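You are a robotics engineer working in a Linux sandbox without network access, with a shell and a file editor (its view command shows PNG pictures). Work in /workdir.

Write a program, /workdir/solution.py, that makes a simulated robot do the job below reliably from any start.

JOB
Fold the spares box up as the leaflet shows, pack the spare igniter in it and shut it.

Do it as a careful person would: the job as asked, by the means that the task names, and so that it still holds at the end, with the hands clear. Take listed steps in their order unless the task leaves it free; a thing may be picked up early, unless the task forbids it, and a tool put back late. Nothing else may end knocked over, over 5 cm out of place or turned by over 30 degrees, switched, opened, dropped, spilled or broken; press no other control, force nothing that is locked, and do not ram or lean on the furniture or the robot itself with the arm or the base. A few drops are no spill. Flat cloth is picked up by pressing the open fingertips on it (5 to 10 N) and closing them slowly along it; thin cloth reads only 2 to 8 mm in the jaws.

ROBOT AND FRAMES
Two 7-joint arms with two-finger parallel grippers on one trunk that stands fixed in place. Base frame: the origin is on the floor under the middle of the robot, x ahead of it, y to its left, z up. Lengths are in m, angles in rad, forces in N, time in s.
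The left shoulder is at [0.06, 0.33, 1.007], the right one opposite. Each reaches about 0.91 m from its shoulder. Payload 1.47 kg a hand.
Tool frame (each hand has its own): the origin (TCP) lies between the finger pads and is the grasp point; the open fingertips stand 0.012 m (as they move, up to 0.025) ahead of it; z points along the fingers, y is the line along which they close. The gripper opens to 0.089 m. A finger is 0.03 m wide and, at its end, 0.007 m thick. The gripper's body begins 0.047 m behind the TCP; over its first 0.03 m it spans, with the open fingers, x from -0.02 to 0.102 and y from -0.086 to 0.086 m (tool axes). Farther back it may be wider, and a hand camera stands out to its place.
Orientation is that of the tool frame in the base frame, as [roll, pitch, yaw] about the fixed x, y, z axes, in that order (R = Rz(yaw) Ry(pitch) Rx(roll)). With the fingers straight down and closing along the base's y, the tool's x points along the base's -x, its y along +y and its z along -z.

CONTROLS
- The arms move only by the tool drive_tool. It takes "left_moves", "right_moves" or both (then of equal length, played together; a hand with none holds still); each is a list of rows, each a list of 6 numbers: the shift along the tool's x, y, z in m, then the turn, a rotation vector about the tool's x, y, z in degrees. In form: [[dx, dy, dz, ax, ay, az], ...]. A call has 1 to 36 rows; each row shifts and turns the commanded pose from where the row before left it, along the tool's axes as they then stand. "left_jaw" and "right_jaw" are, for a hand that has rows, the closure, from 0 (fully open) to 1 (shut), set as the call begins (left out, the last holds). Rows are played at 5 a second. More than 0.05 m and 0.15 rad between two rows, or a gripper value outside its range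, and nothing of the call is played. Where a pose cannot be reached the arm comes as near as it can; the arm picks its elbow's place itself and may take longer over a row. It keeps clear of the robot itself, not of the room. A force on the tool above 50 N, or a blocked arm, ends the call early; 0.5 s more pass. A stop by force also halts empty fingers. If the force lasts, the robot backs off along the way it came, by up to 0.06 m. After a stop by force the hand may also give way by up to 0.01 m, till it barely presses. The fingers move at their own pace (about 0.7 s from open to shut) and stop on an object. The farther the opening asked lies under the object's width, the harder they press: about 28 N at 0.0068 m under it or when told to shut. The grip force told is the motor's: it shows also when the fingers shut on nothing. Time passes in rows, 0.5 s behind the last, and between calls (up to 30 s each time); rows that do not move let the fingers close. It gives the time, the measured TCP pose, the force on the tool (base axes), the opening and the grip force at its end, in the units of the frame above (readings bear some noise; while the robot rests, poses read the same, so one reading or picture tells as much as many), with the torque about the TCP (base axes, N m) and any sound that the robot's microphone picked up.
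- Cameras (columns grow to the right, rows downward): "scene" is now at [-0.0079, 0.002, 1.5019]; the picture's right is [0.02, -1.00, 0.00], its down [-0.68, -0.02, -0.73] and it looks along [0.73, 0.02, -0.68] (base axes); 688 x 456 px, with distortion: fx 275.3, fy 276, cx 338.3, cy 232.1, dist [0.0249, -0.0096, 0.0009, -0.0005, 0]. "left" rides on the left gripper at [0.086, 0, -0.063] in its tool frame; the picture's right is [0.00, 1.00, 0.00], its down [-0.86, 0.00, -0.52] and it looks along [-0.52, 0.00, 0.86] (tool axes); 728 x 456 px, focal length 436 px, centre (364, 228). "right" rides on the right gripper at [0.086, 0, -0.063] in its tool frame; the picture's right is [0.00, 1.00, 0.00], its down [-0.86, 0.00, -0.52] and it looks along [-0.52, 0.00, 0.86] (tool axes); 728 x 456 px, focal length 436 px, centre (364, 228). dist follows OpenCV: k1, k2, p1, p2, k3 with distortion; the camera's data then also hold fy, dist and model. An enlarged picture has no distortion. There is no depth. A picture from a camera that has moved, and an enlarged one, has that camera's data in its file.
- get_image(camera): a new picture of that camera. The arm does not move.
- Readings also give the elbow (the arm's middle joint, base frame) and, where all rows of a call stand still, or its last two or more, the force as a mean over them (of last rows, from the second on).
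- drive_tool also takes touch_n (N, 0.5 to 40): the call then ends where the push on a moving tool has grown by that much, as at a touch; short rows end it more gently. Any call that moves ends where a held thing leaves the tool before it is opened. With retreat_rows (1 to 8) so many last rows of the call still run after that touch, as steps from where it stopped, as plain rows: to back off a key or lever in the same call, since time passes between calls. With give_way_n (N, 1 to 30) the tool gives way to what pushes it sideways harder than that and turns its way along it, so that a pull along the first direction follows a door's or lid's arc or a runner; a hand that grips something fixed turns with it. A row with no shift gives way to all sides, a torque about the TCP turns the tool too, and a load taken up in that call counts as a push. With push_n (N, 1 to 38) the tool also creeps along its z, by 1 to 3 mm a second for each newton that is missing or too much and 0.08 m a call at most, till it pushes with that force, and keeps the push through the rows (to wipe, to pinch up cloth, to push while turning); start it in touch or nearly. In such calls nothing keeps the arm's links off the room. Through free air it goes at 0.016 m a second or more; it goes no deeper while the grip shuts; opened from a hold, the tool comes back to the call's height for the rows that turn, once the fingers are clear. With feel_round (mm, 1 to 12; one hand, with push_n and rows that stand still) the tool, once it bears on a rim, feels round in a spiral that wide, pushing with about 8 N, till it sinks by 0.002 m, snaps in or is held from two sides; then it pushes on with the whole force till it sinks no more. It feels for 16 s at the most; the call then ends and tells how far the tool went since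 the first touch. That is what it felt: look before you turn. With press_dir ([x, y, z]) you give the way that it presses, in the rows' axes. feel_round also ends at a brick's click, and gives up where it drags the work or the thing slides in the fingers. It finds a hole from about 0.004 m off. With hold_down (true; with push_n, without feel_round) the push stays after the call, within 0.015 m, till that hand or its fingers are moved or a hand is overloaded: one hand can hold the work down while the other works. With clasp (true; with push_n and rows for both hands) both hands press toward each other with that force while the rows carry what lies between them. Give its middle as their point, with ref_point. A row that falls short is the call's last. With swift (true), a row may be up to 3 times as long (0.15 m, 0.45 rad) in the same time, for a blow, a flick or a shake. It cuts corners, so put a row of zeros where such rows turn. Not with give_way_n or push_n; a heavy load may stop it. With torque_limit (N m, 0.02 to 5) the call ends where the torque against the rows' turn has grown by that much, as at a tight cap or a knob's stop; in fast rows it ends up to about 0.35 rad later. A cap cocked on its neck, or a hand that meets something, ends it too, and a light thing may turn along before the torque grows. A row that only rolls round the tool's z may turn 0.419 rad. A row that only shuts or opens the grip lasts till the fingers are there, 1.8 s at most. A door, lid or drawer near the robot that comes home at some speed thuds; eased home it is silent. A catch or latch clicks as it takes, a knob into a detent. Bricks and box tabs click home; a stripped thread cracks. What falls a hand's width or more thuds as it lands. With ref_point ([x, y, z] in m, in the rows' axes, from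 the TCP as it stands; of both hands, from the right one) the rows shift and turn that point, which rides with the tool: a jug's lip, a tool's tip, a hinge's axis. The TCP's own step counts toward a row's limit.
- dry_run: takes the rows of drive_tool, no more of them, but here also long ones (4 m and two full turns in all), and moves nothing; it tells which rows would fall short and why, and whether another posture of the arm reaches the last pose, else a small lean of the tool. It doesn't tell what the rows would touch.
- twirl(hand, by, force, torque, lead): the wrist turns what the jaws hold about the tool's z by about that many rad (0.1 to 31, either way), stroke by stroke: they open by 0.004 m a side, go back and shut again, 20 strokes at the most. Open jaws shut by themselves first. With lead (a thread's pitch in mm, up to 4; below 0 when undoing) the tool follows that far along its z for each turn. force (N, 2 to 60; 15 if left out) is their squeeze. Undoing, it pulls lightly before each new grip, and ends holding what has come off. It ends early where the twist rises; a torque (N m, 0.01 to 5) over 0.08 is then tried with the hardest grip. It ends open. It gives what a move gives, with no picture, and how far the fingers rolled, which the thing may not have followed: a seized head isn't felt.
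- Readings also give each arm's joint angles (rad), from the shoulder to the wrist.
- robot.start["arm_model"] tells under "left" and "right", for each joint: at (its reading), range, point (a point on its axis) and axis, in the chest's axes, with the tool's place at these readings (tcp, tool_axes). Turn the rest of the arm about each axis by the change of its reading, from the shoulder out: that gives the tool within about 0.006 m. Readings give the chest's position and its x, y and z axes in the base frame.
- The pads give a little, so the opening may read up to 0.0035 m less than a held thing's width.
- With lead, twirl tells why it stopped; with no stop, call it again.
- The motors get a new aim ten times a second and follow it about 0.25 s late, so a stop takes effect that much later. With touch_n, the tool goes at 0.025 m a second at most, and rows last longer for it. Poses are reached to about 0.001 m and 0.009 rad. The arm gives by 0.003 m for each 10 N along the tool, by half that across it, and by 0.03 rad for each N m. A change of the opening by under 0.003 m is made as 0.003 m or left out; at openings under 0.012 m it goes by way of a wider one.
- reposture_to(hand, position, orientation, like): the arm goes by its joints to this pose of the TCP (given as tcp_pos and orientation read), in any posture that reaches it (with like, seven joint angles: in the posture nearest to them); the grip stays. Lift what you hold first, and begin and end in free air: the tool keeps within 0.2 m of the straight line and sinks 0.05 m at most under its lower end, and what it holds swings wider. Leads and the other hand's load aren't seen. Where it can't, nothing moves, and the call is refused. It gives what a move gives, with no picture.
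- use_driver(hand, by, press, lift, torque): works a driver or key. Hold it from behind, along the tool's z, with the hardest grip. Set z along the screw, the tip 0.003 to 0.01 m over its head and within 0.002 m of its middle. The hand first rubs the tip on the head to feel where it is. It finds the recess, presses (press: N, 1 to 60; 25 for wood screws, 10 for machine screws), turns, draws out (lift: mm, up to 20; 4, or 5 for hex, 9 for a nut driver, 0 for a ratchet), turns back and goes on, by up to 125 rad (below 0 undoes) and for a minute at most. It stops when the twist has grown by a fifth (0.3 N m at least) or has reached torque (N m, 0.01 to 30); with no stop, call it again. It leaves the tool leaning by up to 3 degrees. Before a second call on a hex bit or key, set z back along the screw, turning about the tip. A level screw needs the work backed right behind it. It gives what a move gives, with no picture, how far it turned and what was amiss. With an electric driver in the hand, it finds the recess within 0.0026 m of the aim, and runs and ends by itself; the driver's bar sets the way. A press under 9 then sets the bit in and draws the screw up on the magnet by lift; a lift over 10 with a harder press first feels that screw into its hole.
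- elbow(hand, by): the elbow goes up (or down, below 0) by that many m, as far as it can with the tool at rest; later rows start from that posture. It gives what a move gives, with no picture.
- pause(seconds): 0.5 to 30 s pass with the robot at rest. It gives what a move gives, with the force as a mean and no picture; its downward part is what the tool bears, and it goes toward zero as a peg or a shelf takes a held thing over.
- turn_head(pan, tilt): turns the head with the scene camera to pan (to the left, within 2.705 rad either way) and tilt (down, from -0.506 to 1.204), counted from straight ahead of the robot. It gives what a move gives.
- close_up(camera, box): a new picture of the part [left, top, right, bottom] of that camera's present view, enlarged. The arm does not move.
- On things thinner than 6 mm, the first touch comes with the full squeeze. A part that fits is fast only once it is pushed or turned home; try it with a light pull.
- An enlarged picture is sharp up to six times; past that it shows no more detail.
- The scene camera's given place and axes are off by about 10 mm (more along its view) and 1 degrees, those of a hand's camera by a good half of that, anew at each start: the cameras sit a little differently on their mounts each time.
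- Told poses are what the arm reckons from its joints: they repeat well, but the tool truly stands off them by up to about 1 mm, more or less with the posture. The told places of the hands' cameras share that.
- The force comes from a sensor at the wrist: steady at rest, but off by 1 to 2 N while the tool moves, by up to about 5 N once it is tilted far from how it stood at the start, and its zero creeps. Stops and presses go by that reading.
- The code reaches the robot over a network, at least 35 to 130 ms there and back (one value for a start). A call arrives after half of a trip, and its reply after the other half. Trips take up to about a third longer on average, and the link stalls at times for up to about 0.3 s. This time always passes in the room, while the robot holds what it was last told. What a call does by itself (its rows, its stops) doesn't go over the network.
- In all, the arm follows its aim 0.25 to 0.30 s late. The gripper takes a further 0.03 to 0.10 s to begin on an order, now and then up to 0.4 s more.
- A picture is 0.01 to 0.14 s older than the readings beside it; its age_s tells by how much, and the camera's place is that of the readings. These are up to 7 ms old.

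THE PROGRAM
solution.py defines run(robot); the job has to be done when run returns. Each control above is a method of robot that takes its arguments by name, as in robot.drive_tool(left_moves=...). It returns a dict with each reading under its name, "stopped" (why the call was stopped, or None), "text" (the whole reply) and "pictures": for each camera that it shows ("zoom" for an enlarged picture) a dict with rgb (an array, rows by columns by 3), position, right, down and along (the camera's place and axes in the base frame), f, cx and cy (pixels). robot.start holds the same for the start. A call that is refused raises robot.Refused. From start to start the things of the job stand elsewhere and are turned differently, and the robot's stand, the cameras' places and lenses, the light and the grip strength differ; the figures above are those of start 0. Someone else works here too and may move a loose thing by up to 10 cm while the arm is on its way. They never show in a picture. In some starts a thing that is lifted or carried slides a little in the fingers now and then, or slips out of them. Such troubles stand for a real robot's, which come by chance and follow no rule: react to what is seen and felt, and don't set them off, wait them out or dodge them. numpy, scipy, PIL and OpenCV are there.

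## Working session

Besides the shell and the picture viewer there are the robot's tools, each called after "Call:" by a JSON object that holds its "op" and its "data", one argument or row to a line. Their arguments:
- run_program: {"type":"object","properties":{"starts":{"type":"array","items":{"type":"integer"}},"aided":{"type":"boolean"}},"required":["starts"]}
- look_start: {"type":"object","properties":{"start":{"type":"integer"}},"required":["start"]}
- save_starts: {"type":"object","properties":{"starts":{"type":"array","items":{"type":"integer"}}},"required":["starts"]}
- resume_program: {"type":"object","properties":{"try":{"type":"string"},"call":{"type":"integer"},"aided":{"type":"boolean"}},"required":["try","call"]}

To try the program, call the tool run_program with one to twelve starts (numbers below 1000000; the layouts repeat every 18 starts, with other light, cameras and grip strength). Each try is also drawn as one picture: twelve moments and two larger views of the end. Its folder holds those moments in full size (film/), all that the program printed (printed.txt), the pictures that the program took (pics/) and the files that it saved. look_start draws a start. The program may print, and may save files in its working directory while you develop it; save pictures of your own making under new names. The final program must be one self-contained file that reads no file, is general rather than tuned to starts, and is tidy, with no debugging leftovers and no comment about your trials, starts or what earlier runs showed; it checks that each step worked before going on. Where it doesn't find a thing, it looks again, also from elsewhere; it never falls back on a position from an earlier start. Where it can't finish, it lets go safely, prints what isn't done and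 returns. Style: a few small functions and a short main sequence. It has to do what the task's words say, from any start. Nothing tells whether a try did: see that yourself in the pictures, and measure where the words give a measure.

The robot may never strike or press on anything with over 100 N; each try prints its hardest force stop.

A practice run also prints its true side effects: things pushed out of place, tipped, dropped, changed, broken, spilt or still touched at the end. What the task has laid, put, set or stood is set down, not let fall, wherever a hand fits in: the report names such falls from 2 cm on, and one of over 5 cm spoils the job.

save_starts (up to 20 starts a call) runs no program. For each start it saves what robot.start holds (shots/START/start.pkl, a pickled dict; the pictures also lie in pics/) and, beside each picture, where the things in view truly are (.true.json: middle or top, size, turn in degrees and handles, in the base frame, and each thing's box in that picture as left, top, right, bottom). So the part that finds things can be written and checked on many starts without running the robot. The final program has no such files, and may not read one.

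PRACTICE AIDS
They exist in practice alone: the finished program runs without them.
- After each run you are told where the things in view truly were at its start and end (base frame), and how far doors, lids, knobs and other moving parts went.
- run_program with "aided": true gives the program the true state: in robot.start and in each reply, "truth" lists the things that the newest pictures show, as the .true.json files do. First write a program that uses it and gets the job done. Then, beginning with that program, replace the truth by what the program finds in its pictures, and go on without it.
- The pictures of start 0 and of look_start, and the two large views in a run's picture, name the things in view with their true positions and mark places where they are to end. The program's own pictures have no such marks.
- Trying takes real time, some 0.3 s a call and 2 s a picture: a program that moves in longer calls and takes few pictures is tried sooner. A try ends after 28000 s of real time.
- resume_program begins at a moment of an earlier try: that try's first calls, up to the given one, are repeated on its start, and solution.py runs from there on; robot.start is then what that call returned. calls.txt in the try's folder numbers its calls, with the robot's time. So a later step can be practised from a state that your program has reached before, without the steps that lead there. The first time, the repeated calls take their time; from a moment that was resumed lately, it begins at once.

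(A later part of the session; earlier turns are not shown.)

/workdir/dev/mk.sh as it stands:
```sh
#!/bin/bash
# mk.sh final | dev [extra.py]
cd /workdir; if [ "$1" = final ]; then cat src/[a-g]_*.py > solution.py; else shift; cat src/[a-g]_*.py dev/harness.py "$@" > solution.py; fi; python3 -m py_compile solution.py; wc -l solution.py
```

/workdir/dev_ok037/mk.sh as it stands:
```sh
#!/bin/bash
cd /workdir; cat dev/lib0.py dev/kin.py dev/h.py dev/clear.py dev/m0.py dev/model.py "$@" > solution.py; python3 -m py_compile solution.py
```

```bash
cd /workdir && cat src/f_*.py src/g_*.py
```

```text
# ---------------------------------------------------------------- folding

def hold_floor(job, out):
    """Pin the box's floor to the bench with the aft hand, against a push from the side out."""
    job.aft.touch()
    job.aft.bear(23 * UP - 2 * out, tries=7)


def pry_up(job, out, edge, width, angle, finger):
    """Catch a flat panel's edge on the fore hand's pad and lift it until it stays off the bench.

    edge is the edge's distance from the box's middle, width that from the crease that gives,
    and finger(distance, height) the hand's pose.
    """
    fore, aft = job.fore, job.aft
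    fore.touch()
    height = fore.tip(out)[2]
    hold_floor(job, out)
    fore.go(finger(edge + 0.004, height - 0.0005), step=0.003)
    for _ in range(14):
        push, lift = fore.force() @ out, fore.force()[2]
        if push > 9:
            break
        fore.shift(np.clip((lift - 3) * 0.00025, -0.0007, 0.0007) * UP
                   - np.clip((11 - push) * 0.0005, 0.0008, 0.002) * out)
    else:
        raise Trouble("the finger did not feel the card's edge")
    found, pinned, start = fore.tip(out) @ out, aft.tip(), fore.aim()
    fore.go([shifted(start, (0.002 + width * sin(a)) * UP - (width * (1 - cos(a)) + min(a / 14, 1) * width / 14) * out)
             for a in np.linspace(0, angle, 9)[1:]], step=0.002)
    fore.go([shifted(fore.aim(), 0.7 * width * out - 0.013 * UP), finger(edge + 0.007, 0.003)], step=0.006)
    job.box = job.box @ pose((found - edge + (aft.tip() - pinned) @ out) * out)


def release_floor(job):
    job.aft.go(shifted(job.aft.at(), 0.012 * UP), step=0.005)


def fold_side(job, s, name):
    """Fold the near (s = -1) or far (1) side up, well past upright since it springs back."""
    fore, out = job.fore, np.array([s, 0, 0])

    def finger(distance, height, late=0):
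        return pad([s * distance, -0.014 - 0.015 * late, height], out, (6 * s, -14 * late), (0, -1))

    def pushing(a):
        radius = np.interp(a, [80, 95], [0.048, 0.039])
        return finger(0.0865 + CARD / 2 * sin(a) + radius * cos(a) - np.interp(a, [45, 80], [0.0045, 0.001]),
                      CARD / 2 * (1 - cos(a)) + radius * sin(a) - np.interp(a, [0, 40, 80, 95], [0.006, 0.009, 0.009, 0]),
                      np.interp(a, [50, 100], [0, 1]))

    job.arrive({fore: finger(0.145, 0.012), job.aft: tool([-0.02 * s, 0.016, 0.02], (0, 27), (0, 1))},
               {fore: OPEN, job.aft: 0})
    if job.angles[name] < 15:
        pry_up(job, out, 0.1345, 0.048, 40, finger)
    else:
        hold_floor(job, out)
        fore.go(finger(0.141, 0.003), step=0.006)
    fore.go([pushing(a) for a in (10, 20, 30, 40, 50, 60, 70, 80, 95, 110, 125, 135, 141)], step=0.003)
    for a in range(143, 154, 2):
        if not 2 < np.linalg.norm(fore.force()) < 8:
            break
        fore.go(pushing(a))
    felt = np.linalg.norm(fore.force()) > 2
    job.wait(SET_TIME)
    fore.go([pushing(a) for a in (135, 120, 105, 90)]
            + [shifted(pushing(90), 0.02 * out + lift * UP) for lift in (0, 0.03)], step=0.01)
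    release_floor(job)
    if not felt:
        raise Trouble(f"the {name} slipped off the finger")


def fold_ear(job, s, e):
    """Fold a side's front (e = -1) or back (1) ear in while the other hand pinches that side."""
    pusher, keeper = (job.fore, job.aft) if e < 0 else (job.aft, job.fore)

    def pushing(a, gap=0.0, height=0.024):
        along, normal = np.array([-s * sin(a), e * cos(a)]), np.array([s * cos(a), e * sin(a)])
        finger = max(np.abs(normal) @ [0.006, 0.015], np.abs(normal) @ [0.013, 0.008])
        place = [s * 0.0885, e * 0.063] + 0.037 * along + (CARD / 2 + finger + gap) * normal
        return tool([*place, height], (0, 15 * e), (0, e))

    pinch = tool([s * 0.0878, -e * 0.018, 0.016], (5 * s, -20 * e), (0, -e))
    job.arrive({keeper: shifted(pinch, 0.05 * UP), pusher: pushing(-20, 0.008, 0.07)}, {keeper: 0.033, pusher: 0})
    job.lower({keeper: pinch, pusher: pushing(-20, 0.008)})
    if not 0.001 < keeper.grip(0) < 0.005:
        raise Trouble("the side is not between the fingers")
    pusher.go([pushing(a) for a in (0, 20, 40, 60, 80, 100, 120, 135, 148)], step=0.008)
    job.wait(SET_TIME)
    pusher.go([pushing(130), pushing(110), pushing(90), pushing(75, 0.008), pushing(75, 0.008, 0.07)], step=0.012)
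    keeper.grip(0.033)
    keeper.shift(0.05 * UP, step=0.02)


def raise_front(job):
    """Bend the front wall's creases, so that it stands off the bench. The aft hand stays pressing."""
    fore, out = job.fore, np.array([0, -1, 0])

    def finger(distance, height):
        return pad([0, -distance, height], out, (0, -6), (1, 0))

    def pushing(a):
        return finger(0.0665 + CARD / 2 * sin(a) + 0.101 * cos(a) - np.interp(a, [0, 30], [0.004, 0.007]),
                      CARD / 2 + 0.101 * sin(a) - np.interp(a, [0, 20, 60], [0.008, 0.012, 0.02]))

    bent = job.angles["front"] + job.angles["top"] > 15
    job.arrive({fore: finger(0.19, 0.06) if bent else finger(0.18, 0.012),
                job.aft: tool([0, 0.026, 0.02], (0, 38))}, {fore: OPEN, job.aft: 0})
    if bent:
        hold_floor(job, out)
        return
    pry_up(job, out, 0.1675, 0.055, 55, finger)
    fore.go([pushing(a) for a in (6, 13, 20, 30, 40, 50, 60, 70, 80)], step=0.004)
    fore.go([pushing(60), pushing(45), finger(0.19, 0.06)], step=0.015)


def roll_front(job):
    """Push the front wall up, its top over and the inner wall down, and squeeze the layers together."""
    fore = job.fore

    def finger(y, height, lean=15, opening=0.05):
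        return pad([0.03, y - 0.0665, height], [0, 1, 0], (0, -lean), (1, 0), opening)

    raise_front(job)
    fore.go(finger(-0.125, 0.1), step=0.03)
    fore.go(finger(-0.12, 0.045), 0.05, step=0.02)
    fore.go([finger(-0.012 - 0.085 * cos(a), 0.085 * sin(a)) for a in (35, 50, 65, 80, 90)], step=0.008)
    fore.go([finger(0.005 + 0.038 * cos(a) - 0.012 * sin(a), WALL + 0.038 * sin(a)) for a in range(75, -1, -15)]
            + [finger(0.043, 0.035, 8), finger(0.043, 0.026, 0), finger(0.034, 0.018, 0, 0.036)], step=0.006)
    fore.grip(0.0375)
    fore.go(finger(0.032, 0.0055, 0, 0.036), step=0.004)
    fore.grip(0.028)
    fore.go(finger(0.024, 0.0055, 0, 0.027), step=0.004)
    fore.grip(0)
    job.aft.bear(22 * UP)
    fore.bear([0, 0, 0])
    for pull in ([0, 6, 0], [0, 12, 0], [0, 12, -4], [0, 12, -4], [0, 15, -6], [0, 15, -6]):
        if fore.told("opening") < 0.0097:
            break
        fore.bear(pull, tries=2)
    fore.bear([0, 0, 0])
    layers = fore.told("opening")
    fore.grip(0.033)
    fore.go(shifted(fore.at(), 0.07 * UP), step=0.02)
    release_floor(job)
    if not 0.007 < layers < 0.011:
        raise Trouble("the inner wall did not come down against the front wall")


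def seat_tabs(job):
    """Press on the front wall's top until the inner wall's tabs click into their slots."""
    fore = job.fore
    job.arrive({fore: tool([0, -0.0635, 0.065])}, {fore: 0})
    fore.touch()
    for force in (8, 16, 24):
        fore.bear(force * UP, tries=3)
    job.wait(SET_TIME)
    fore.go(shifted(fore.at(), 0.012 * UP), step=0.005)
    if job.clicks < 2:
        raise Trouble("the tabs did not click home")


def crease_back(job):
    """Fold the back wall up by tipping the tray over it, and set the tray down again."""
    aft = job.aft

    def pinch(a, height=0.02):
        return np.linalg.inv(folded({"back": a})["back"]) @ tool([0, -0.0635, height])

    job.fore.go(tool([0, -0.3, 0.12], (0, -20)))
    job.arrive({aft: pinch(0, 0.07)}, {aft: 0.038})
    job.lower({aft: pinch(0)})
    if not 0.007 < aft.grip(0) < 0.012:
        raise Trouble("the front wall is not between the fingers")
    aft.go([pinch(a) for a in (*range(10, 81, 10), 86)], step=0.02, turn=6)
    job.wait(SET_TIME)
    aft.go([pinch(a) for a in range(80, -1, -10)], step=0.03, turn=6)
    aft.grip(0.038)
    aft.go(pinch(0, 0.07), step=0.02)


def flap_grip(back, flap, gap=0.0):
    """The hand's pose round the flap, reaching in from the flap's free edge."""
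    hand = turn_about(np.zeros(3), [-90, 0, 0]) @ tool([0, 0, gap])
    return folded({"back": back, "flap": flap})["flap"] @ shifted(hand, [0, 0.247, CARD / 2])


def fold_wing(job, s, back):
    """Sweep a wing of the lid in with the side of the fore hand's fingers."""
    fore, lid = job.fore, folded({"back": back})["lid"]
    axis, beside = np.array([sin(15), cos(15)]), np.array([-cos(15), sin(15)])

    def finger(edge):
        x, z = edge - 0.015 * beside
        return lid @ tool([s * (0.082 + x), 0.188, CARD / 2 + z], (15 * s, 6))

    def pushing(a, gap=0.0):
        along, late = np.array([cos(a), sin(a)]), np.interp(a, [60, 80], [0, 1])
        on_edge = 0.041 * along - 0.013 * axis + (np.interp(a, [0, 8, 40, 70], [0.002, 0.004, 0.003, 0]) - gap) * beside
        on_face = 0.03 * along + CARD / 2 * np.array([sin(a), -cos(a)])
        return finger((1 - late) * on_edge + late * on_face)

    fore.go(finger(np.array([0.052, 0.05])), 0)
    fore.go([finger(np.array([0.052, 0])), pushing(0, 0.012)], step=0.015)
    free = fore.force()
    fore.go([pushing(a) for a in (0, 4, 8, 15, 25, 35, 45, 60, 70, 80, 95, 110, 125, 140, 150, 163)], step=0.003)
    felt = np.linalg.norm(fore.force() - free) > 1.2
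    job.wait(SET_TIME)
    fore.go([pushing(a) for a in range(145, 80, -15)] + [finger(np.array([0.045, 0.06]))], step=0.01)
    if not felt:
        raise Trouble("a wing slipped off the finger")


def fold_wings_and_flap(job):
    """Hold the lid by its flap, fold the wings in, then bend the flap only so far that it stays springy."""
    aft, back, flap = job.aft, job.angles["back"] + 5, job.angles["flap"]
    job.look()
    aft.go([shifted(aft.aim(), 0.12 * UP), shifted(flap_grip(back, flap, 0.07), 0.05 * UP),
            flap_grip(back, flap, 0.06)], OPEN)
    aft.go(flap_grip(back, flap), step=0.02)
    if not 0.001 < aft.grip(0) < 0.005:
        raise Trouble("the flap is not between the fingers")
    aft.go(flap_grip(55, 0), step=0.01, turn=5)
    for s in (-1, 1):
        fold_wing(job, s, 55)
    job.fore.go(tool([0, -0.25, 0.14], (0, -20)))
    aft.go([flap_grip(55, a) for a in (20, 40, 60, 80, 95)], step=0.01, turn=5)
    job.wait(SET_TIME)
    aft.go(flap_grip(52, 57), step=0.01, turn=6)
    aft.grip(0.047)
    aft.go(flap_grip(52, 57, 0.05), step=0.02)
    aft.go([shifted(aft.aim(), 0.08 * UP), tool([0, 0.3, 0.24], (0, 10))])


def pack_igniter(job):
    """Fetch the igniter, carry it low over the front wall and set it on the box's floor."""
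    def packed(igniter):
        return np.abs(apply(np.linalg.inv(job.box), igniter[:3, 3])[:2]).max() < 0.03

    fore, high = job.fore, WALL + 0.023
    job.go_home()
    igniter = job.find_igniter(job.spot)
    if packed(igniter):
        return
    pick_igniter(job, fore, igniter)
    job.look()
    carry_igniter(fore, [holding(fore, tip) for tip in ([0, -0.135, 0.035], [0, -0.12, high], [0, 0, high])])
    job.go_home()
    job.look()
    if not packed(job.find_igniter(job.box[:3, 3])):
        raise Trouble("the igniter does not lie on the box's floor")


def shut_lid(job):
    """Bring the lid over with the aft hand while the fore hand steers the flap behind the front wall."""
    fore, aft = job.fore, job.aft

    def behind(back, lid, distance, lean=50, gap=0.0):
        """The outer face of the aft hand's leading finger on the lid."""
        under = gap + 0.0035 * abs(sin(back + lid + lean))
        point = apply(folded({"back": back, "lid": lid})["lid"], [0, 0.115 + distance, -under])
        return pad(point, [0, -1, 0], (0, lean), (1, 0), OPEN + 0.007)

    def astride(gape):
        """One finger behind the back wall and one on the lid, which is open by gape."""
        lean = gape + np.degrees(np.arcsin((0.013 * cos(gape) + 0.002) / 0.092))
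        return pad([0, 0.0688, 0.037], [0, 1, 0], (0, lean), (1, 0))

    def corner(y, z, lean):
        return tool([0, y - 0.015 * cos(lean), z - 0.015 * sin(lean)], (0, -lean), (0, -1))

    def steering(flap, gape=25, gap=0.0):
        _, y, z = apply(folded({"back": 90, "lid": 90 - gape, "flap": flap})["flap"], [0, 0.263, -gap])
        return corner(y + 0.004, z, 15)

    backstop, start = corner(-0.069, 0.035, 35), behind(38, 0, 0.112, gap=0.01)
    job.go({fore: shifted(backstop, [0, -0.05, 0.1]), aft: shifted(start, [0, 0.05, 0.08])}, {fore: 0, aft: OPEN})
    job.look()
    job.go({fore: [shifted(backstop, [0, -0.02, 0]), backstop], aft: [shifted(start, [0, 0.03, 0.02]), start]}, step=0.02)
    aft.go([behind(*stage) for stage in ((50, 0, 0.112), (60, 1, 0.111), (70, 2, 0.11), (80, 3, 0.108), (90, 5, 0.105),
                                         (90, 15, 0.098, 51), (90, 25, 0.092, 52), (90, 35, 0.086, 52))], step=0.008)
    aft.go([astride(gape) for gape in (45, 40, 35, 30, 24)], step=0.005, turn=3)
    fore.shift([0, -0.04, 0], step=0.015)
    for flap in (107, 114, 121):
        ready = steering(55, gap=0.012)
        fore.go([shifted(ready, [0, -0.03, 0]), ready], step=0.015)
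        fore.go([steering(angle) for angle in np.linspace(55, flap, 6)], step=0.003)
        job.go({fore: [steering(flap, gape) for gape in (22, 19, 16)], aft: [astride(gape) for gape in (21, 18, 15)]},
               step=0.003, turn=2)
        fore.shift([0, -0.06, 0.03], step=0.015)
        for gape in (11, 7, 3, -1):
            aft.go(astride(gape), step=0.003, turn=2)
            if aft.force()[2] > 9 and gape > 0:
                aft.go([astride(gape) for gape in (15, 20, 24)], step=0.003, turn=2)
                break
        else:
            job.wait(SET_TIME)
            break
    aft.shift([0, 0.009, 0.03], step=0.003)
    aft.shift(0.08 * UP, step=0.02)
    job.go_home()
    job.angles.update(back=88, lid=90, flap=90)
    job.look("back", "lid")
    if job.angles["back"] + job.angles["lid"] < 172:
        raise Trouble("the lid stands ajar")


# ---------------------------------------------------------------- the job

def get_ready(job):
    """Find everything, put the igniter aside and slide the blank to where it is folded."""
    clear_the_view(job)
    find_blank(job)
    calibrate(job)
    feel_level(job)
    job.bench = Bench(job.survey(), job.box)
    job.stand = choose_stand(job.bench, job.box)
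    job.spot = park_igniter(job)
    drag_to_stand(job)


def back_off(job):
    """Take the hands out of the work, ready to begin afresh."""
    let_go(job)
    job.leave()
    job.go_home()
    for hand in job.hands:
        hand.untwist()


def carry_out(job, action, arguments, expected):
    """Do a step and see whether its creases stand as expected. If not, do it again."""
    for _ in range(3):
        trouble = None
        try:
            if job.spot is not None and off_stand(job) > 3 and not job.angles["back"]:
                drag_to_stand(job)
            action(job, *arguments)
            job.leave()
            job.angles.update(expected)
        except Trouble as error:
            trouble = error
            back_off(job)
        job.look(*expected)
        astray = [name for name, angle in expected.items() if abs(job.angles[name] - angle) > 18]
        if not trouble and not astray:
            job.angles.update(expected)
            return
    raise trouble or Trouble(f"not standing as it should: {', '.join(astray)}")


STEPS = [
    ("lay the blank ready", get_ready, (), {}),
    ("fold the near side up", fold_side, (-1, "near side"), {"near side": 85}),
    ("fold the far side up", fold_side, (1, "far side"), {"far side": 85}),
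    ("fold the near back ear in", fold_ear, (-1, 1), {"near back ear": 87}),
    ("fold the far back ear in", fold_ear, (1, 1), {"far back ear": 87}),
    ("fold the near front ear in", fold_ear, (-1, -1), {"near front ear": 87}),
    ("fold the far front ear in", fold_ear, (1, -1), {"far front ear": 87}),
    ("roll the front wall over the ears", roll_front, (), {"front": 90, "top": 90, "inner": 90}),
    ("seat the tabs in their slots", seat_tabs, (), {"front": 90, "near side": 89, "far side": 89}),
    ("fold the back wall up", crease_back, (), {"back": 40}),
    ("fold the wings and the flap in", fold_wings_and_flap, (), {"back": 42, "near wing": 92, "far wing": 92, "flap": 55}),
    ("pack the igniter", pack_igniter, (), {}),
    ("shut the lid", shut_lid, (), {"back": 90, "lid": 90, "flap": 90}),
]


def run(robot):
    job = Job(robot)
    steps = list(STEPS)
    try:
        while steps:
            carry_out(job, *steps[0][1:])
            steps.pop(0)
    except Trouble as trouble:
        print(f"Stopped because {trouble}. Not done: {'; '.join(step[0] for step in steps)}.")
    try:
        if steps:
            let_go(job)
        job.go_home()
    except Trouble as trouble:
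        print(f"The hands could not be taken away because {trouble}.")
```

```bash
cd /workdir && cat dev/harness.py dev/sum.sh; ls runs | tail -8
```

```text
# ======== dev harness
import builtins, pickle as _pk, traceback as _tb
np.set_printoptions(precision=1,suppress=True,linewidth=200)
_log=open('log.txt','w')
def L(*a): builtins.print(*a,file=_log); _log.flush()
SH={'back wall':'BW','lid':'LID','right back ear':'rbe','left back ear':'lbe','right front ear':'rfe','left front ear':'lfe','right lid wing':'rw','left lid wing':'lw','right side':'RS','left side':'LS','lid flap':'flap','front wall':'FW','wall top':'WT','inner wall':'IW'}
OTHER={}; PREV={}; N=[0]; TR={}; JOB=[]
def tr_ang():
    now={v:round(TR[k]['now']) for k,v in SH.items() if k in TR}; ch={v:a for v,a in now.items() if abs(a-PREV.get(v,0))>1}; PREV.update(ch)
    return ' '.join(f'{v}={a}' for v,a in ch.items())
def tr_box(job):
    b=TR.get('spares box')
    if not b: return ''
    yaw=np.degrees(np.arctan2(-job.box[0,1],job.box[1,1]))
    return 'err %s %.1f'%((job.box[:3,3]-np.array(b['centre'])+[0,0,0.0012])*1000,(yaw-b['yaw']+180)%360-180)+(' tilt %s'%b['tilt'] if b.get('tilt') else '')
class Spy:
    def __init__(s,r): s._r=r; s.start=r.start; s.Refused=r.Refused
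    def __getattr__(s,k):
        def f(**kw):
            N[0]+=1; r=getattr(s._r,k)(**kw)
            if 'truth' in r:
                TR.clear(); TR.update({t['name'].replace('spares box ',''):t for t in r['truth']})
                for n_,t in TR.items():
                    if n_ not in SH and 'spare' not in n_ and n_!='inside' and 'centre' in t:
                        c=np.array(t['centre'])
                        if n_ in OTHER and np.linalg.norm(c-OTHER[n_]['centre'])>0.0015: L('  !!MOVED',N[0],n_,(c-OTHER[n_]['centre'])*1000)
                        OTHER[n_]=t
            st=r.get('stopped'); fr=[x for x in _tb.extract_stack() if x.name not in('f','go','call','w','<module>','go_checked','play')][-2:]
            where='%s:%d'%(fr[-1].name,fr[-1].lineno) if fr[-1].name not in('shift','grip','touch','bear','wait') else '%s<%s:%d'%(fr[-1].name,fr[-2].name,fr[-2].lineno)
            if st and ('as much as' not in st or where.startswith('drag:')): L('  !!STOP',N[0],where,st[:130])
            for l in r['text'].split('\n'):
                if any(w in l for w in('short','heard','clear of')): L('  !!',N[0],where,l[:170])
            if 'left_tcp_pos' in r and JOB:
                j=JOB[0]; R=j.box[:3,:3].T
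                L('    .',N[0],where,'F',R@r[j.fore.name+'_contact_force'],'A',R@r[j.aft.name+'_contact_force'],'o %.1f %.1f'%(r[j.fore.name+'_opening']*1000,r[j.aft.name+'_opening']*1000),tr_ang(),'|',np.array(r[j.fore.name+'_joint angles']),np.array(r[j.aft.name+'_joint angles']))
                for h in j.hands:
                    q=np.array(r[h.name+'_joint angles']); bad=q[5]<0.1 or abs(q[1]*np.sin(q[2]))>0.8 or abs(q[6])>2.9 or abs(q[0])>2.9 or abs(q[2])>2.9 or abs(q[4])>2.9
                    if bad and not PREV.get(h.name): L('  !!POSTURE',N[0],where,'fore' if h is j.fore else 'aft',q)
                    PREV[h.name]=bad
            return r
        return f
def wrap(owner,name,after):
    fn=getattr(owner,name) if owner else globals()[name]
    def w(*a,**k):
        try: r=fn(*a,**k)
        except Trouble as e:
            if not getattr(e,'seen',0): L('  !!TROUBLE',N[0],name,e); e.seen=1
            raise
        after(r,*a); return r
    if owner: setattr(owner,name,w)
    else: globals()[name]=w
    return w
_init=Job.__init__
def _i(s,r): _init(s,r); JOB[:]=[s]
Job.__init__=_i
def state(j): return dict(box=j.box.tolist(),stand=j.stand.tolist(),angles={k:float(v) for k,v in j.angles.items()},corr=j.correction.tolist(),clicks=j.clicks,spot=None if j.spot is None else j.spot.tolist(),fore=j.fore.name)
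def mark(name,j):
    L('== %s call %d t %.0f'%(name,N[0],j.reading['t']),tr_box(j),j.box[:3,3]*1000,'q',*[np.array(h.told('joint angles')) for h in j.hands][:2*JOINTS]); open('states.txt','a').write(repr((N[0],name,state(j)))+'\n')
JOINTS=0
for n in('clear_the_view','find_blank','calibrate','feel_level','park_igniter','drag_to_stand'): wrap(None,n,lambda r,j,*a,n=n:mark(n,j))
wrap(None,'carry_out',lambda r,j,act,args,e:mark(act.nm+str(args),j))
for n in('pick_igniter','carry_igniter'): wrap(None,n,lambda r,*a,n=n:L('  ',n,r))
for i,s_ in enumerate(STEPS):
    w_=wrap(None,s_[1].__name__,lambda *a:0); w_.nm=s_[1].__name__; STEPS[i]=(s_[0],w_)+s_[2:]
wrap(None,'locate_box',lambda r,v,b,a,c:L('   fit q %.2f'%r[2],{k:int(r[1][k]) for k in c} if c else ''))
wrap(Job,'look',lambda r,j,*c:L('   look',N[0],tr_box(j),*(('off',twist(j.stand,j.box)[0][:2]*1000,'%.1f'%twist(j.stand,j.box)[1][2]) if j.bench else ())))
def _ig(r,j,near):
    g=TR.get('spare igniter'); L('   igniter',N[0],r[:2,3]*1000,*(['err',(r[:2,3]-g['centre'][:2])*1000,'%.0f'%((np.degrees(np.arctan2(r[1,0],r[0,0]))-g['yaw']+90)%180-90)] if g else []))
wrap(Job,'find_igniter',_ig)
wrap(None,'igniter_in',lambda r,v:v.eye[2]<1.2 and L('   handcam',None if r is None else r[:2,3]*1000))
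def hand_boxes(o):
    h=o/2; t=float(tip_length(o)); w=0.052+0.034*o/OPEN
    return [(-.015,.015,h,h+.013,-.02,t-.007),(-.015,.015,-h-.013,-h,-.02,t-.007),(-.015,.015,h,h+.006,0,t),(-.015,.015,-h-.006,-h,0,t),(-.013,.013,-w,w,-.09,-.036),(-.028,.028,-.052,.052,-.1,-.047),(-.036,.036,-.052,.052,-.155,-.1),(-.057,-.033,-.02,.02,-.12,-.083),(.073,.108,-.014,.014,-.1,-.066),(.033,.08,-.006,.006,-.13,-.09),(-.045,.045,-.045,.045,-.23,-.155),(-.07,.07,-.07,.07,-.32,-.23)]
def box_pts(bx): return np.concatenate([np.stack(np.meshgrid(*[np.linspace(b[2*i],b[2*i+1],max(2,int((b[2*i+1]-b[2*i])/0.02)+1)) for i in range(3)]),-1).reshape(-1,3) for b in bx])
def clear(TA,ja,TB,jb):
    best=(9,0)
    for T1,j1,T2,j2 in((TA,ja,TB,jb),(TB,jb,TA,ja)):
        p=apply(np.linalg.inv(T2)@T1,box_pts(hand_boxes(j1)))
        for k,b in enumerate(hand_boxes(j2)):
            b=np.array(b); e=np.maximum(b[0::2]-p,p-b[1::2]); d=np.linalg.norm(np.maximum(e,0),axis=1)+np.minimum(e.max(1),0); best=min(best,(d.min(),k))
    return best
def _off(r,j,*a):
    for h in j.hands:
        d=np.linalg.norm(h.measured()[:3,3]-h.target[:3,3])
        if d>0.02: L('  !!OFF',N[0],h.name,'%.0f'%(d*1000))
wrap(Job,'play',_off)
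_go=Job.go
def go_checked(s,ways,openings=None,**kw):
    P=sweep([[h.target,*map(s.to_base,np.reshape(ways.get(h,h.aim()),(-1,4,4)))] for h in s.hands],0.04,10); o=[max(h.told('opening'),(openings or {}).get(h,0)) for h in s.hands]
    worst=min([clear(a,o[0],b,o[1]) for a,b in list(zip(*P))[1:] if np.linalg.norm(a[:3,3]-b[:3,3])<0.3],default=(9,0))
    if worst[0]<0.003: L('  !!CLEAR',N[0]+1,'%.0f mm part %d'%(worst[0]*1000,worst[1]))
    for n_,t in OTHER.items():
        B=np.linalg.inv(nudged(pose(t['centre']),0,0,t['yaw']+(90 if n_=='leaflet' and 0 else 0))); w=(9,)
        for p,oo,h in zip(P,o,s.hands):
            if h in ways:
                for T in p[1:]:
                    q=apply(B@T,box_pts(hand_boxes(oo))); e=np.abs(q)-np.array(t['size'])/2; e[:,1]=np.maximum(e[:,1],0.85*(-0.0965+0.6*(q[:,2]+0.1325)-q[:,1])) if n_=='leaflet' else e[:,1]; w=min(w,((np.linalg.norm(np.maximum(e,0),axis=1)+np.minimum(e.max(1),0)).min(),h.name))
        if w[0]<0.015: L('  !!NEAR',N[0]+1,n_,'%.0f'%(w[0]*1000),w[1],[x.name for x in _tb.extract_stack()][-4:-1])
    return _go(s,ways,openings,**kw)
Job.go=go_checked
_run=run
def run(robot):
    try: _run(Spy(robot))
    except Exception: L(_tb.format_exc()); raise
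    L('END',N[0],tr_ang())
def resume(robot,st,call):
    N[0]=call; r=Spy(robot); r.start=dict(r.start,pictures=r.get_image(camera='scene')['pictures']); j=Job(r)
    j.box,j.stand,j.correction=map(np.array,(st['box'],st['stand'],st['corr'])); j.angles.update(st['angles']); j.clicks=st['clicks']; j.spot=None if st['spot'] is None else np.array(st['spot'])
    if st['fore']=='left': j.fore,j.aft=j.left,j.right
    j.bench=Bench(j.survey(),j.box)
    return j
def finish(j,first):
    for s_ in STEPS:
        if s_[1].nm==first or first is None: first=None; carry_out(j,*s_[1:])
    j.go_home(); L('END',N[0],tr_ang())
#!/bin/bash
# sum.sh RUNPREFIX
cd /workdir; for x in runs/$1*; do echo "## $x $(grep -c 'held thing' $x/log.txt) held-stops; $(grep drag_to $x/log.txt | grep == | cut -c18-95 | tr '\n' ';')"; grep -E '!!|END|Error' $x/log.txt | grep -v -E "POSTURE|held thing|click${2}" | cut -c1-${W:-150} | head -${H:-14}; grep -v '^$' $x/printed.txt | tail -3; done
047_start11
047_start14
047_start15
047_start16
047_start17
047_start9
048_start11
049_start16
```

```bash
cd /workdir && dev/mk.sh dev && cp -r src src_050
```

```text
1372 solution.py
```

Call:
{"op": "run_program", "data": {
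  "starts": [26,30,21,28,35,29],
  "aided": true
}}

```text
start 26: the program ran to its end; ended at 758 s after 346 calls; force stops 0; side effects: none; picture: runs/050_start26/film.png
truly, at the start (base frame, m): spares box middle [0.561, 0.11, 0.741], turned 14.0 degrees; spare igniter middle [0.523, -0.232, 0.756], turned -156.0 degrees; spares box inside top [0.56, 0.111, 0.743], turned 14.0 degrees; spares box left back ear middle [0.432, 0.171, 0.741], turned to 0.0 degrees (shut 90.0, open 0.0); spares box left side middle [0.453, 0.083, 0.741], turned to 0.0 degrees (shut 90.0, open 0.0); spares box back wall middle [0.539, 0.198, 0.741], turned to -0.0 degrees (shut 90.0, open 0.0); spares box left lid wing middle [0.421, 0.26, 0.741], turned to 0.0 degrees (shut 90.0, open 0.0); spares box left front ear middle [0.475, -0.006, 0.741], turned to -0.0 degrees (shut 90.0, open 0.0); spares box lid middle [0.519, 0.281, 0.741], turned to -0.0 degrees (shut 90.0, open 0.0); spares box front wall middle [0.582, 0.022, 0.741], turned to -0.0 degrees (shut 90.0, open 0.0); spares box wall top middle [0.589, -0.005, 0.741], turned to -0.0 degrees (shut 90.0, open 0.0); spares box right back ear middle [0.646, 0.224, 0.741], turned to 0.0 degrees (shut 90.0, open 0.0); spares box lid flap middle [0.499, 0.36, 0.741], turned to 0.0 degrees (shut 90.0, open 0.0); spares box right side middle [0.668, 0.136, 0.741], turned to 0.0 degrees (shut 90.0, open 0.0); spares box inner wall middle [0.595, -0.031, 0.741], turned to 0.0 degrees (shut 90.0, open 0.0); spares box right lid wing middle [0.615, 0.308, 0.741], turned to 0.0 degrees (shut 90.0, open 0.0)
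truly, at the end (base frame, m): spares box middle [0.475, 0.027, 0.741], turned -1.0 degrees; spares box inside top [0.475, 0.029, 0.743], turned -1.0 degrees
truly, parts that move: spares box left back ear turns from 90 (shut) to 0 (open) degrees: 0 at the start, -12.4 to 144.8 on the way, 89.4 at the end; spares box left side turns from 90 (shut) to 0 (open) degrees: 0 at the start, 0 to 140.5 on the way, 89.2 at the end; spares box back wall turns from 90 (shut) to 0 (open) degrees: -0 at the start, -0.1 to 90.5 on the way, 87.4 at the end; spares box left lid wing turns from 90 (shut) to 0 (open) degrees: 0 at the start, 0 to 154.7 on the way, 91.6 at the end; spares box left front ear turns from 90 (shut) to 0 (open) degrees: -0 at the start, -12.5 to 143.9 on the way, 89.6 at the end; spares box lid turns from 90 (shut) to 0 (open) degrees: -0 at the start, -0.3 to 92.3 on the way, 92.3 at the end; spares box front wall turns from 90 (shut) to 0 (open) degrees: -0 at the start, -0 to 90.6 on the way, 89.4 at the end; spares box wall top turns from 90 (shut) to 0 (open) degrees: -0 at the start, -0.1 to 98.4 on the way, 84.6 at the end

start 30: the program ran to its end; ended at 834 s after 369 calls; force stops 0; side effects: none; picture: runs/050_start30/film.png
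truly, at the start (base frame, m): spares box middle [0.568, 0.255, 0.741], turned -15.0 degrees; spare igniter middle [0.706, -0.016, 0.756], turned -33.0 degrees; spares box inside top [0.568, 0.256, 0.743], turned -15.0 degrees; spares box left side middle [0.461, 0.283, 0.741], turned to 0.0 degrees (shut 90.0, open 0.0); spares box left back ear middle [0.484, 0.37, 0.741], turned to 0.0 degrees (shut 90.0, open 0.0); spares box left front ear middle [0.437, 0.193, 0.741], turned to -0.0 degrees (shut 90.0, open 0.0); spares box left lid wing middle [0.517, 0.453, 0.741], turned to 0.0 degrees (shut 90.0, open 0.0); spares box inner wall middle [0.531, 0.114, 0.741], turned to 0.0 degrees (shut 90.0, open 0.0); spares box back wall middle [0.591, 0.342, 0.741], turned to -0.0 degrees (shut 90.0, open 0.0); spares box wall top middle [0.537, 0.14, 0.741], turned to -0.0 degrees (shut 90.0, open 0.0); spares box lid middle [0.613, 0.425, 0.741], turned to -0.0 degrees (shut 90.0, open 0.0); spares box front wall middle [0.544, 0.167, 0.741], turned to -0.0 degrees (shut 90.0, open 0.0); spares box right front ear middle [0.651, 0.137, 0.741], turned to -0.0 degrees (shut 90.0, open 0.0); spares box lid flap middle [0.634, 0.503, 0.741], turned to 0.0 degrees (shut 90.0, open 0.0); spares box right side middle [0.675, 0.226, 0.741], turned to 0.0 degrees (shut 90.0, open 0.0); spares box right back ear middle [0.698, 0.313, 0.741], turned to 0.0 degrees (shut 90.0, open 0.0)
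truly, at the end (base frame, m): spares box middle [0.42, 0.027, 0.741], turned 0.0 degrees; scrap tray middle [0.62, -0.7, 0.757], turned -90.0 degrees
truly, parts that move: spares box left side turns from 90 (shut) to 0 (open) degrees: 0 at the start, 0 to 139.8 on the way, 89.2 at the end; spares box left back ear turns from 90 (shut) to 0 (open) degrees: 0 at the start, -10.9 to 145.3 on the way, 89.4 at the end; spares box left front ear turns from 90 (shut) to 0 (open) degrees: -0 at the start, -10.9 to 143.6 on the way, 89.6 at the end; spares box left lid wing turns from 90 (shut) to 0 (open) degrees: 0 at the start, 0 to 153.4 on the way, 90.8 at the end; spares box inner wall turns from 90 (shut) to 0 (open) degrees: 0 at the start, 0 to 108.2 on the way, 93.1 at the end; spares box back wall turns from 90 (shut) to 0 (open) degrees: -0 at the start, -0.1 to 90.5 on the way, 87.4 at the end; spares box wall top turns from 90 (shut) to 0 (open) degrees: -0 at the start, -0.1 to 98.4 on the way, 86 at the end; spares box lid turns from 90 (shut) to 0 (open) degrees: -0 at the start, -0.3 to 92.5 on the way, 92.5 at the end

start 21: the program ran to its end; ended at 833 s after 361 calls; force stops 0; side effects: none; picture: runs/050_start21/film.png
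truly, at the start (base frame, m): spares box middle [0.478, 0.163, 0.741], turned -164.0 degrees; spare igniter middle [0.663, -0.305, 0.756], turned -169.0 degrees; spares box inside top [0.478, 0.162, 0.743], turned -164.0 degrees; spares box front wall middle [0.453, 0.251, 0.741], turned to -0.0 degrees (shut 90.0, open 0.0); spares box wall top middle [0.445, 0.277, 0.741], turned to -0.0 degrees (shut 90.0, open 0.0); spares box inner wall middle [0.437, 0.303, 0.741], turned to 0.0 degrees (shut 90.0, open 0.0); spares box left front ear middle [0.558, 0.283, 0.741], turned to -0.0 degrees (shut 90.0, open 0.0); spares box right front ear middle [0.346, 0.221, 0.741], turned to -0.0 degrees (shut 90.0, open 0.0); spares box lid flap middle [0.55, -0.084, 0.741], turned to 0.0 degrees (shut 90.0, open 0.0); spares box left side middle [0.584, 0.194, 0.741], turned to 0.0 degrees (shut 90.0, open 0.0); spares box right side middle [0.372, 0.132, 0.741], turned to 0.0 degrees (shut 90.0, open 0.0); spares box back wall middle [0.503, 0.076, 0.741], turned to -0.0 degrees (shut 90.0, open 0.0); spares box right lid wing middle [0.432, -0.037, 0.741], turned to 0.0 degrees (shut 90.0, open 0.0); spares box left back ear middle [0.609, 0.108, 0.741], turned to 0.0 degrees (shut 90.0, open 0.0); spares box right back ear middle [0.397, 0.046, 0.741], turned to 0.0 degrees (shut 90.0, open 0.0); spares box lid middle [0.527, -0.006, 0.741], turned to -0.0 degrees (shut 90.0, open 0.0)
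truly, at the end (base frame, m): spares box middle [0.423, -0.025, 0.741], turned 179.0 degrees; spare igniter middle [0.423, -0.022, 0.759], turned 179.0 degrees
truly, parts that move: spares box front wall turns from 90 (shut) to 0 (open) degrees: -0 at the start, -0.1 to 90.6 on the way, 89.4 at the end; spares box wall top turns from 90 (shut) to 0 (open) degrees: -0 at the start, -0 to 98.4 on the way, 85.2 at the end; spares box inner wall turns from 90 (shut) to 0 (open) degrees: 0 at the start, 0 to 109.1 on the way, 93.9 at the end; spares box left front ear turns from 90 (shut) to 0 (open) degrees: -0 at the start, -17 to 144.1 on the way, 89.6 at the end; spares box right front ear turns from 90 (shut) to 0 (open) degrees: -0 at the start, -8.6 to 143.8 on the way, 89.6 at the end; spares box lid flap turns from 90 (shut) to 0 (open) degrees: 0 at the start, -1.7 to 101.9 on the way, 87.1 at the end; spares box left side turns from 90 (shut) to 0 (open) degrees: 0 at the start, 0 to 142.2 on the way, 89.2 at the end; spares box right side turns from 90 (shut) to 0 (open) degrees: 0 at the start, 0 to 138.7 on the way, 89.2 at the end

start 28: the program ran to its end; ended at 906 s after 436 calls; force stops 0; side effects: none; picture: runs/050_start28/film.png
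truly, at the start (base frame, m): spares box middle [0.597, 0.236, 0.741], turned -177.0 degrees; spare igniter middle [0.487, -0.064, 0.756], turned 72.0 degrees; spares box inside top [0.597, 0.234, 0.743], turned -177.0 degrees; spares box right lid wing middle [0.505, 0.052, 0.741], turned to 0.0 degrees (shut 90.0, open 0.0); spares box lid flap middle [0.609, -0.021, 0.741], turned to 0.0 degrees (shut 90.0, open 0.0); spares box lid middle [0.605, 0.059, 0.741], turned to -0.0 degrees (shut 90.0, open 0.0); spares box right back ear middle [0.491, 0.14, 0.741], turned to 0.0 degrees (shut 90.0, open 0.0); spares box right side middle [0.486, 0.23, 0.741], turned to 0.0 degrees (shut 90.0, open 0.0); spares box right front ear middle [0.482, 0.323, 0.741], turned to -0.0 degrees (shut 90.0, open 0.0); spares box back wall middle [0.601, 0.145, 0.741], turned to -0.0 degrees (shut 90.0, open 0.0); spares box left lid wing middle [0.705, 0.061, 0.741], turned to 0.0 degrees (shut 90.0, open 0.0); spares box front wall middle [0.593, 0.326, 0.741], turned to -0.0 degrees (shut 90.0, open 0.0); spares box wall top middle [0.591, 0.354, 0.741], turned to -0.0 degrees (shut 90.0, open 0.0); spares box inner wall middle [0.59, 0.381, 0.741], turned to 0.0 degrees (shut 90.0, open 0.0); spares box left back ear middle [0.711, 0.151, 0.741], turned to 0.0 degrees (shut 90.0, open 0.0); spares box left side middle [0.707, 0.241, 0.741], turned to 0.0 degrees (shut 90.0, open 0.0)
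truly, at the end (base frame, m): spares box middle [0.418, -0.017, 0.741], turned 180.0 degrees; spare igniter middle [0.416, -0.017, 0.759], turned 180.0 degrees; scrap tray middle [0.62, -0.7, 0.757], turned -90.0 degrees
truly, parts that move: spares box right lid wing turns from 90 (shut) to 0 (open) degrees: 0 at the start, 0 to 153.1 on the way, 90.7 at the end; spares box lid flap turns from 90 (shut) to 0 (open) degrees: 0 at the start, -0.3 to 106.4 on the way, 87 at the end; spares box lid turns from 90 (shut) to 0 (open) degrees: -0 at the start, -0.3 to 92.6 on the way, 92.6 at the end; spares box right back ear turns from 90 (shut) to 0 (open) degrees: 0 at the start, -14.1 to 143.8 on the way, 89.4 at the end; spares box right side turns from 90 (shut) to 0 (open) degrees: 0 at the start, 0 to 141.3 on the way, 89.2 at the end; spares box right front ear turns from 90 (shut) to 0 (open) degrees: -0 at the start, -14.2 to 145.1 on the way, 89.6 at the end; spares box back wall turns from 90 (shut) to 0 (open) degrees: -0 at the start, -0.1 to 90.5 on the way, 87.4 at the end; spares box left lid wing turns from 90 (shut) to 0 (open) degrees: 0 at the start, 0 to 154.3 on the way, 91.4 at the end

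start 35: the program ran to its end; ended at 799 s after 337 calls; force stops 0; side effects: none; picture: runs/050_start35/film.png
truly, at the start (base frame, m): spares box middle [0.492, 0.19, 0.741], turned -14.0 degrees; spare igniter middle [0.579, -0.12, 0.756], turned 29.0 degrees; spares box inside top [0.493, 0.192, 0.743], turned -14.0 degrees; spares box left side middle [0.385, 0.217, 0.741], turned to -0.0 degrees (shut 90.0, open 0.0); spares box left back ear middle [0.406, 0.304, 0.741], turned to 0.0 degrees (shut 90.0, open 0.0); spares box left front ear middle [0.363, 0.127, 0.741], turned to -0.0 degrees (shut 90.0, open 0.0); spares box back wall middle [0.514, 0.278, 0.741], turned to -0.0 degrees (shut 90.0, open 0.0); spares box inner wall middle [0.458, 0.049, 0.741], turned to 0.0 degrees (shut 90.0, open 0.0); spares box front wall middle [0.47, 0.102, 0.741], turned to -0.0 degrees (shut 90.0, open 0.0); spares box left lid wing middle [0.438, 0.388, 0.741], turned to 0.0 degrees (shut 90.0, open 0.0); spares box wall top middle [0.464, 0.075, 0.741], turned to -0.0 degrees (shut 90.0, open 0.0); spares box lid middle [0.534, 0.361, 0.741], turned to -0.0 degrees (shut 90.0, open 0.0); spares box right side middle [0.6, 0.164, 0.741], turned to -0.0 degrees (shut 90.0, open 0.0); spares box right back ear middle [0.621, 0.251, 0.741], turned to 0.0 degrees (shut 90.0, open 0.0); spares box right front ear middle [0.577, 0.074, 0.741], turned to -0.0 degrees (shut 90.0, open 0.0); spares box right lid wing middle [0.632, 0.34, 0.741], turned to 0.0 degrees (shut 90.0, open 0.0)
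truly, at the end (base frame, m): spares box middle [0.484, 0.001, 0.741], turned -1.0 degrees
truly, parts that move: spares box left side turns from 90 (shut) to 0 (open) degrees: -0 at the start, -0 to 140.3 on the way, 89.2 at the end; spares box left back ear turns from 90 (shut) to 0 (open) degrees: 0 at the start, -12 to 144.9 on the way, 89.5 at the end; spares box left front ear turns from 90 (shut) to 0 (open) degrees: -0 at the start, -12.1 to 142.8 on the way, 89.6 at the end; spares box back wall turns from 90 (shut) to 0 (open) degrees: -0 at the start, -0.1 to 90.5 on the way, 87.4 at the end; spares box inner wall turns from 90 (shut) to 0 (open) degrees: 0 at the start, 0 to 108 on the way, 93 at the end; spares box front wall turns from 90 (shut) to 0 (open) degrees: -0 at the start, -0 to 90.6 on the way, 89.4 at the end; spares box left lid wing turns from 90 (shut) to 0 (open) degrees: 0 at the start, 0 to 155.7 on the way, 92.3 at the end; spares box wall top turns from 90 (shut) to 0 (open) degrees: -0 at the start, -0.1 to 97.5 on the way, 86.1 at the end

start 29: the program ran to its end; ended at 881 s after 402 calls; force stops 0; side effects: none; picture: runs/050_start29/film.png
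truly, at the start (base frame, m): spares box middle [0.449, 0.187, 0.741], turned 171.0 degrees; spare igniter middle [0.648, -0.221, 0.756], turned -129.0 degrees; spares box inside top [0.449, 0.185, 0.743], turned 171.0 degrees; spares box right side middle [0.34, 0.205, 0.741], turned to -0.0 degrees (shut 90.0, open 0.0); spares box front wall middle [0.464, 0.277, 0.741], turned to -0.0 degrees (shut 90.0, open 0.0); spares box right front ear middle [0.355, 0.296, 0.741], turned to -0.0 degrees (shut 90.0, open 0.0); spares box wall top middle [0.468, 0.304, 0.741], turned to -0.0 degrees (shut 90.0, open 0.0); spares box inner wall middle [0.473, 0.33, 0.741], turned to -0.0 degrees (shut 90.0, open 0.0); scrap tray middle [0.62, -0.8, 0.757], turned -90.0 degrees; spares box right back ear middle [0.326, 0.116, 0.741], turned to 0.0 degrees (shut 90.0, open 0.0); spares box back wall middle [0.434, 0.097, 0.741], turned to -0.0 degrees (shut 90.0, open 0.0); spares box left side middle [0.558, 0.169, 0.741], turned to -0.0 degrees (shut 90.0, open 0.0); spares box left front ear middle [0.573, 0.26, 0.741], turned to -0.0 degrees (shut 90.0, open 0.0); spares box left back ear middle [0.544, 0.08, 0.741], turned to 0.0 degrees (shut 90.0, open 0.0); spares box lid middle [0.421, 0.013, 0.741], turned to -0.0 degrees (shut 90.0, open 0.0); spares box right lid wing middle [0.322, 0.026, 0.741], turned to 0.0 degrees (shut 90.0, open 0.0)
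truly, at the end (base frame, m): spares box middle [0.417, -0.095, 0.741], turned 180.0 degrees; spare igniter middle [0.419, -0.093, 0.759], turned -180.0 degrees; spares box back wall middle [0.417, -0.163, 0.766], turned to 87.4 degrees (shut 90.0, open 0.0); spares box lid middle [0.417, -0.102, 0.789], turned to 93.0 degrees (shut 90.0, open 0.0); spares box right lid wing middle [0.335, -0.1, 0.771], turned to 91.5 degrees (shut 90.0, open 0.0); spares box right side middle [0.33, -0.095, 0.766], turned to 89.3 degrees (shut 90.0, open 0.0)
truly, parts that move: spares box right side turns from 90 (shut) to 0 (open) degrees: -0 at the start, -0 to 140.9 on the way, 89.3 at the end; spares box front wall turns from 90 (shut) to 0 (open) degrees: -0 at the start, -0.1 to 90.6 on the way, 89.4 at the end; spares box right front ear turns from 90 (shut) to 0 (open) degrees: -0 at the start, -13.2 to 140.5 on the way, 89.6 at the end; spares box wall top turns from 90 (shut) to 0 (open) degrees: -0 at the start, -0.1 to 98.5 on the way, 82.7 at the end; spares box inner wall turns from 90 (shut) to 0 (open) degrees: -0 at the start, -0 to 107.8 on the way, 96.4 at the end; spares box right back ear turns from 90 (shut) to 0 (open) degrees: 0 at the start, -13.2 to 147.6 on the way, 89.5 at the end; spares box back wall turns from 90 (shut) to 0 (open) degrees: -0 at the start, -0.1 to 90.5 on the way, 87.4 at the end; spares box left side turns from 90 (shut) to 0 (open) degrees: -0 at the start, -0 to 140.9 on the way, 89.3 at the end
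```

```bash
cd /workdir && dev/sum.sh 050 '|NEAR'; for x in runs/050*; do echo $x; grep -E 'NEAR' $x/log.txt | head -5; done
```

```text
## runs/050_start21 2 held-stops; call 109 t 207 err [-0.5 -0.1 -0.2] -0.7 [432.5 -28.1 740.6] q;
  !!STOP 64 drag:763 stopped in row 23 (left hand): the force on the tool changed by as much as was asked; the commanded pose now lies on the row's li
  !!STOP 78 drag:763 stopped in row 15 (left hand): the force on the tool changed by as much as was asked; the commanded pose now lies on the row's li
END 361 
## runs/050_start26 2 held-stops; call 84 t 144 err [-1.1 -1.5 -0.4] 0.1 [480.9  30.5 740.4] q;
END 346 
## runs/050_start28 1 held-stops; call 174 t 284 err [-0.2 -1.  -0.3] 0.2 [431.8 -16.  740.5] q;
  !!STOP 66 drag:763 stopped in row 11 (left hand): the force on the tool changed by as much as was asked; the commanded pose now lies on the row's li
  !!STOP 81 drag:763 stopped in row 6 (left hand): the force on the tool changed by as much as was asked; the commanded pose now lies on the row's lin
  !!STOP 96 drag:763 stopped in row 7 (left hand): the force on the tool changed by as much as was asked; the commanded pose now lies on the row's lin
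  !!STOP 111 drag:763 stopped in row 8 (left hand): the force on the tool changed by as much as was asked; the commanded pose now lies on the row's li
  !!STOP 126 drag:763 stopped in row 20 (left hand): the force on the tool changed by as much as was asked; the commanded pose now lies on the row's l
  !!STOP 141 drag:763 stopped in row 9 (left hand): the force on the tool changed by as much as was asked; the commanded pose now lies on the row's li
END 436 
## runs/050_start29 0 held-stops; call 147 t 258 err [-0.3  1.9 -0.7] 0.3 [427.7 -98.1 740.1] q;
  !!STOP 101 drag:763 stopped in row 10 (left hand): the force on the tool changed by as much as was asked; the commanded pose now lies on the row's l
  !!STOP 115 drag:763 stopped in row 10 (left hand): the force on the tool changed by as much as was asked; the commanded pose now lies on the row's l
  !!STOP 130 drag:763 stopped in row 9 (left hand): the force on the tool changed by as much as was asked; the commanded pose now lies on the row's li
END 402 
## runs/050_start30 1 held-stops; call 111 t 207 err [-0.8  0.  -0.8] 0.6 [423.2  29.  740. ] q;
END 369 
## runs/050_start35 1 held-stops; call 84 t 160 err [ 0.6 -0.1 -0.5] -0.4 [484.6   1.9 740.3] q;
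  !!STOP 51 drag:763 stopped in row 24 (right hand): the force on the tool changed by as much as was asked; the commanded pose now lies on the row's l
END 337 
runs/050_start21
runs/050_start26
runs/050_start28
runs/050_start29
runs/050_start30
runs/050_start35
```

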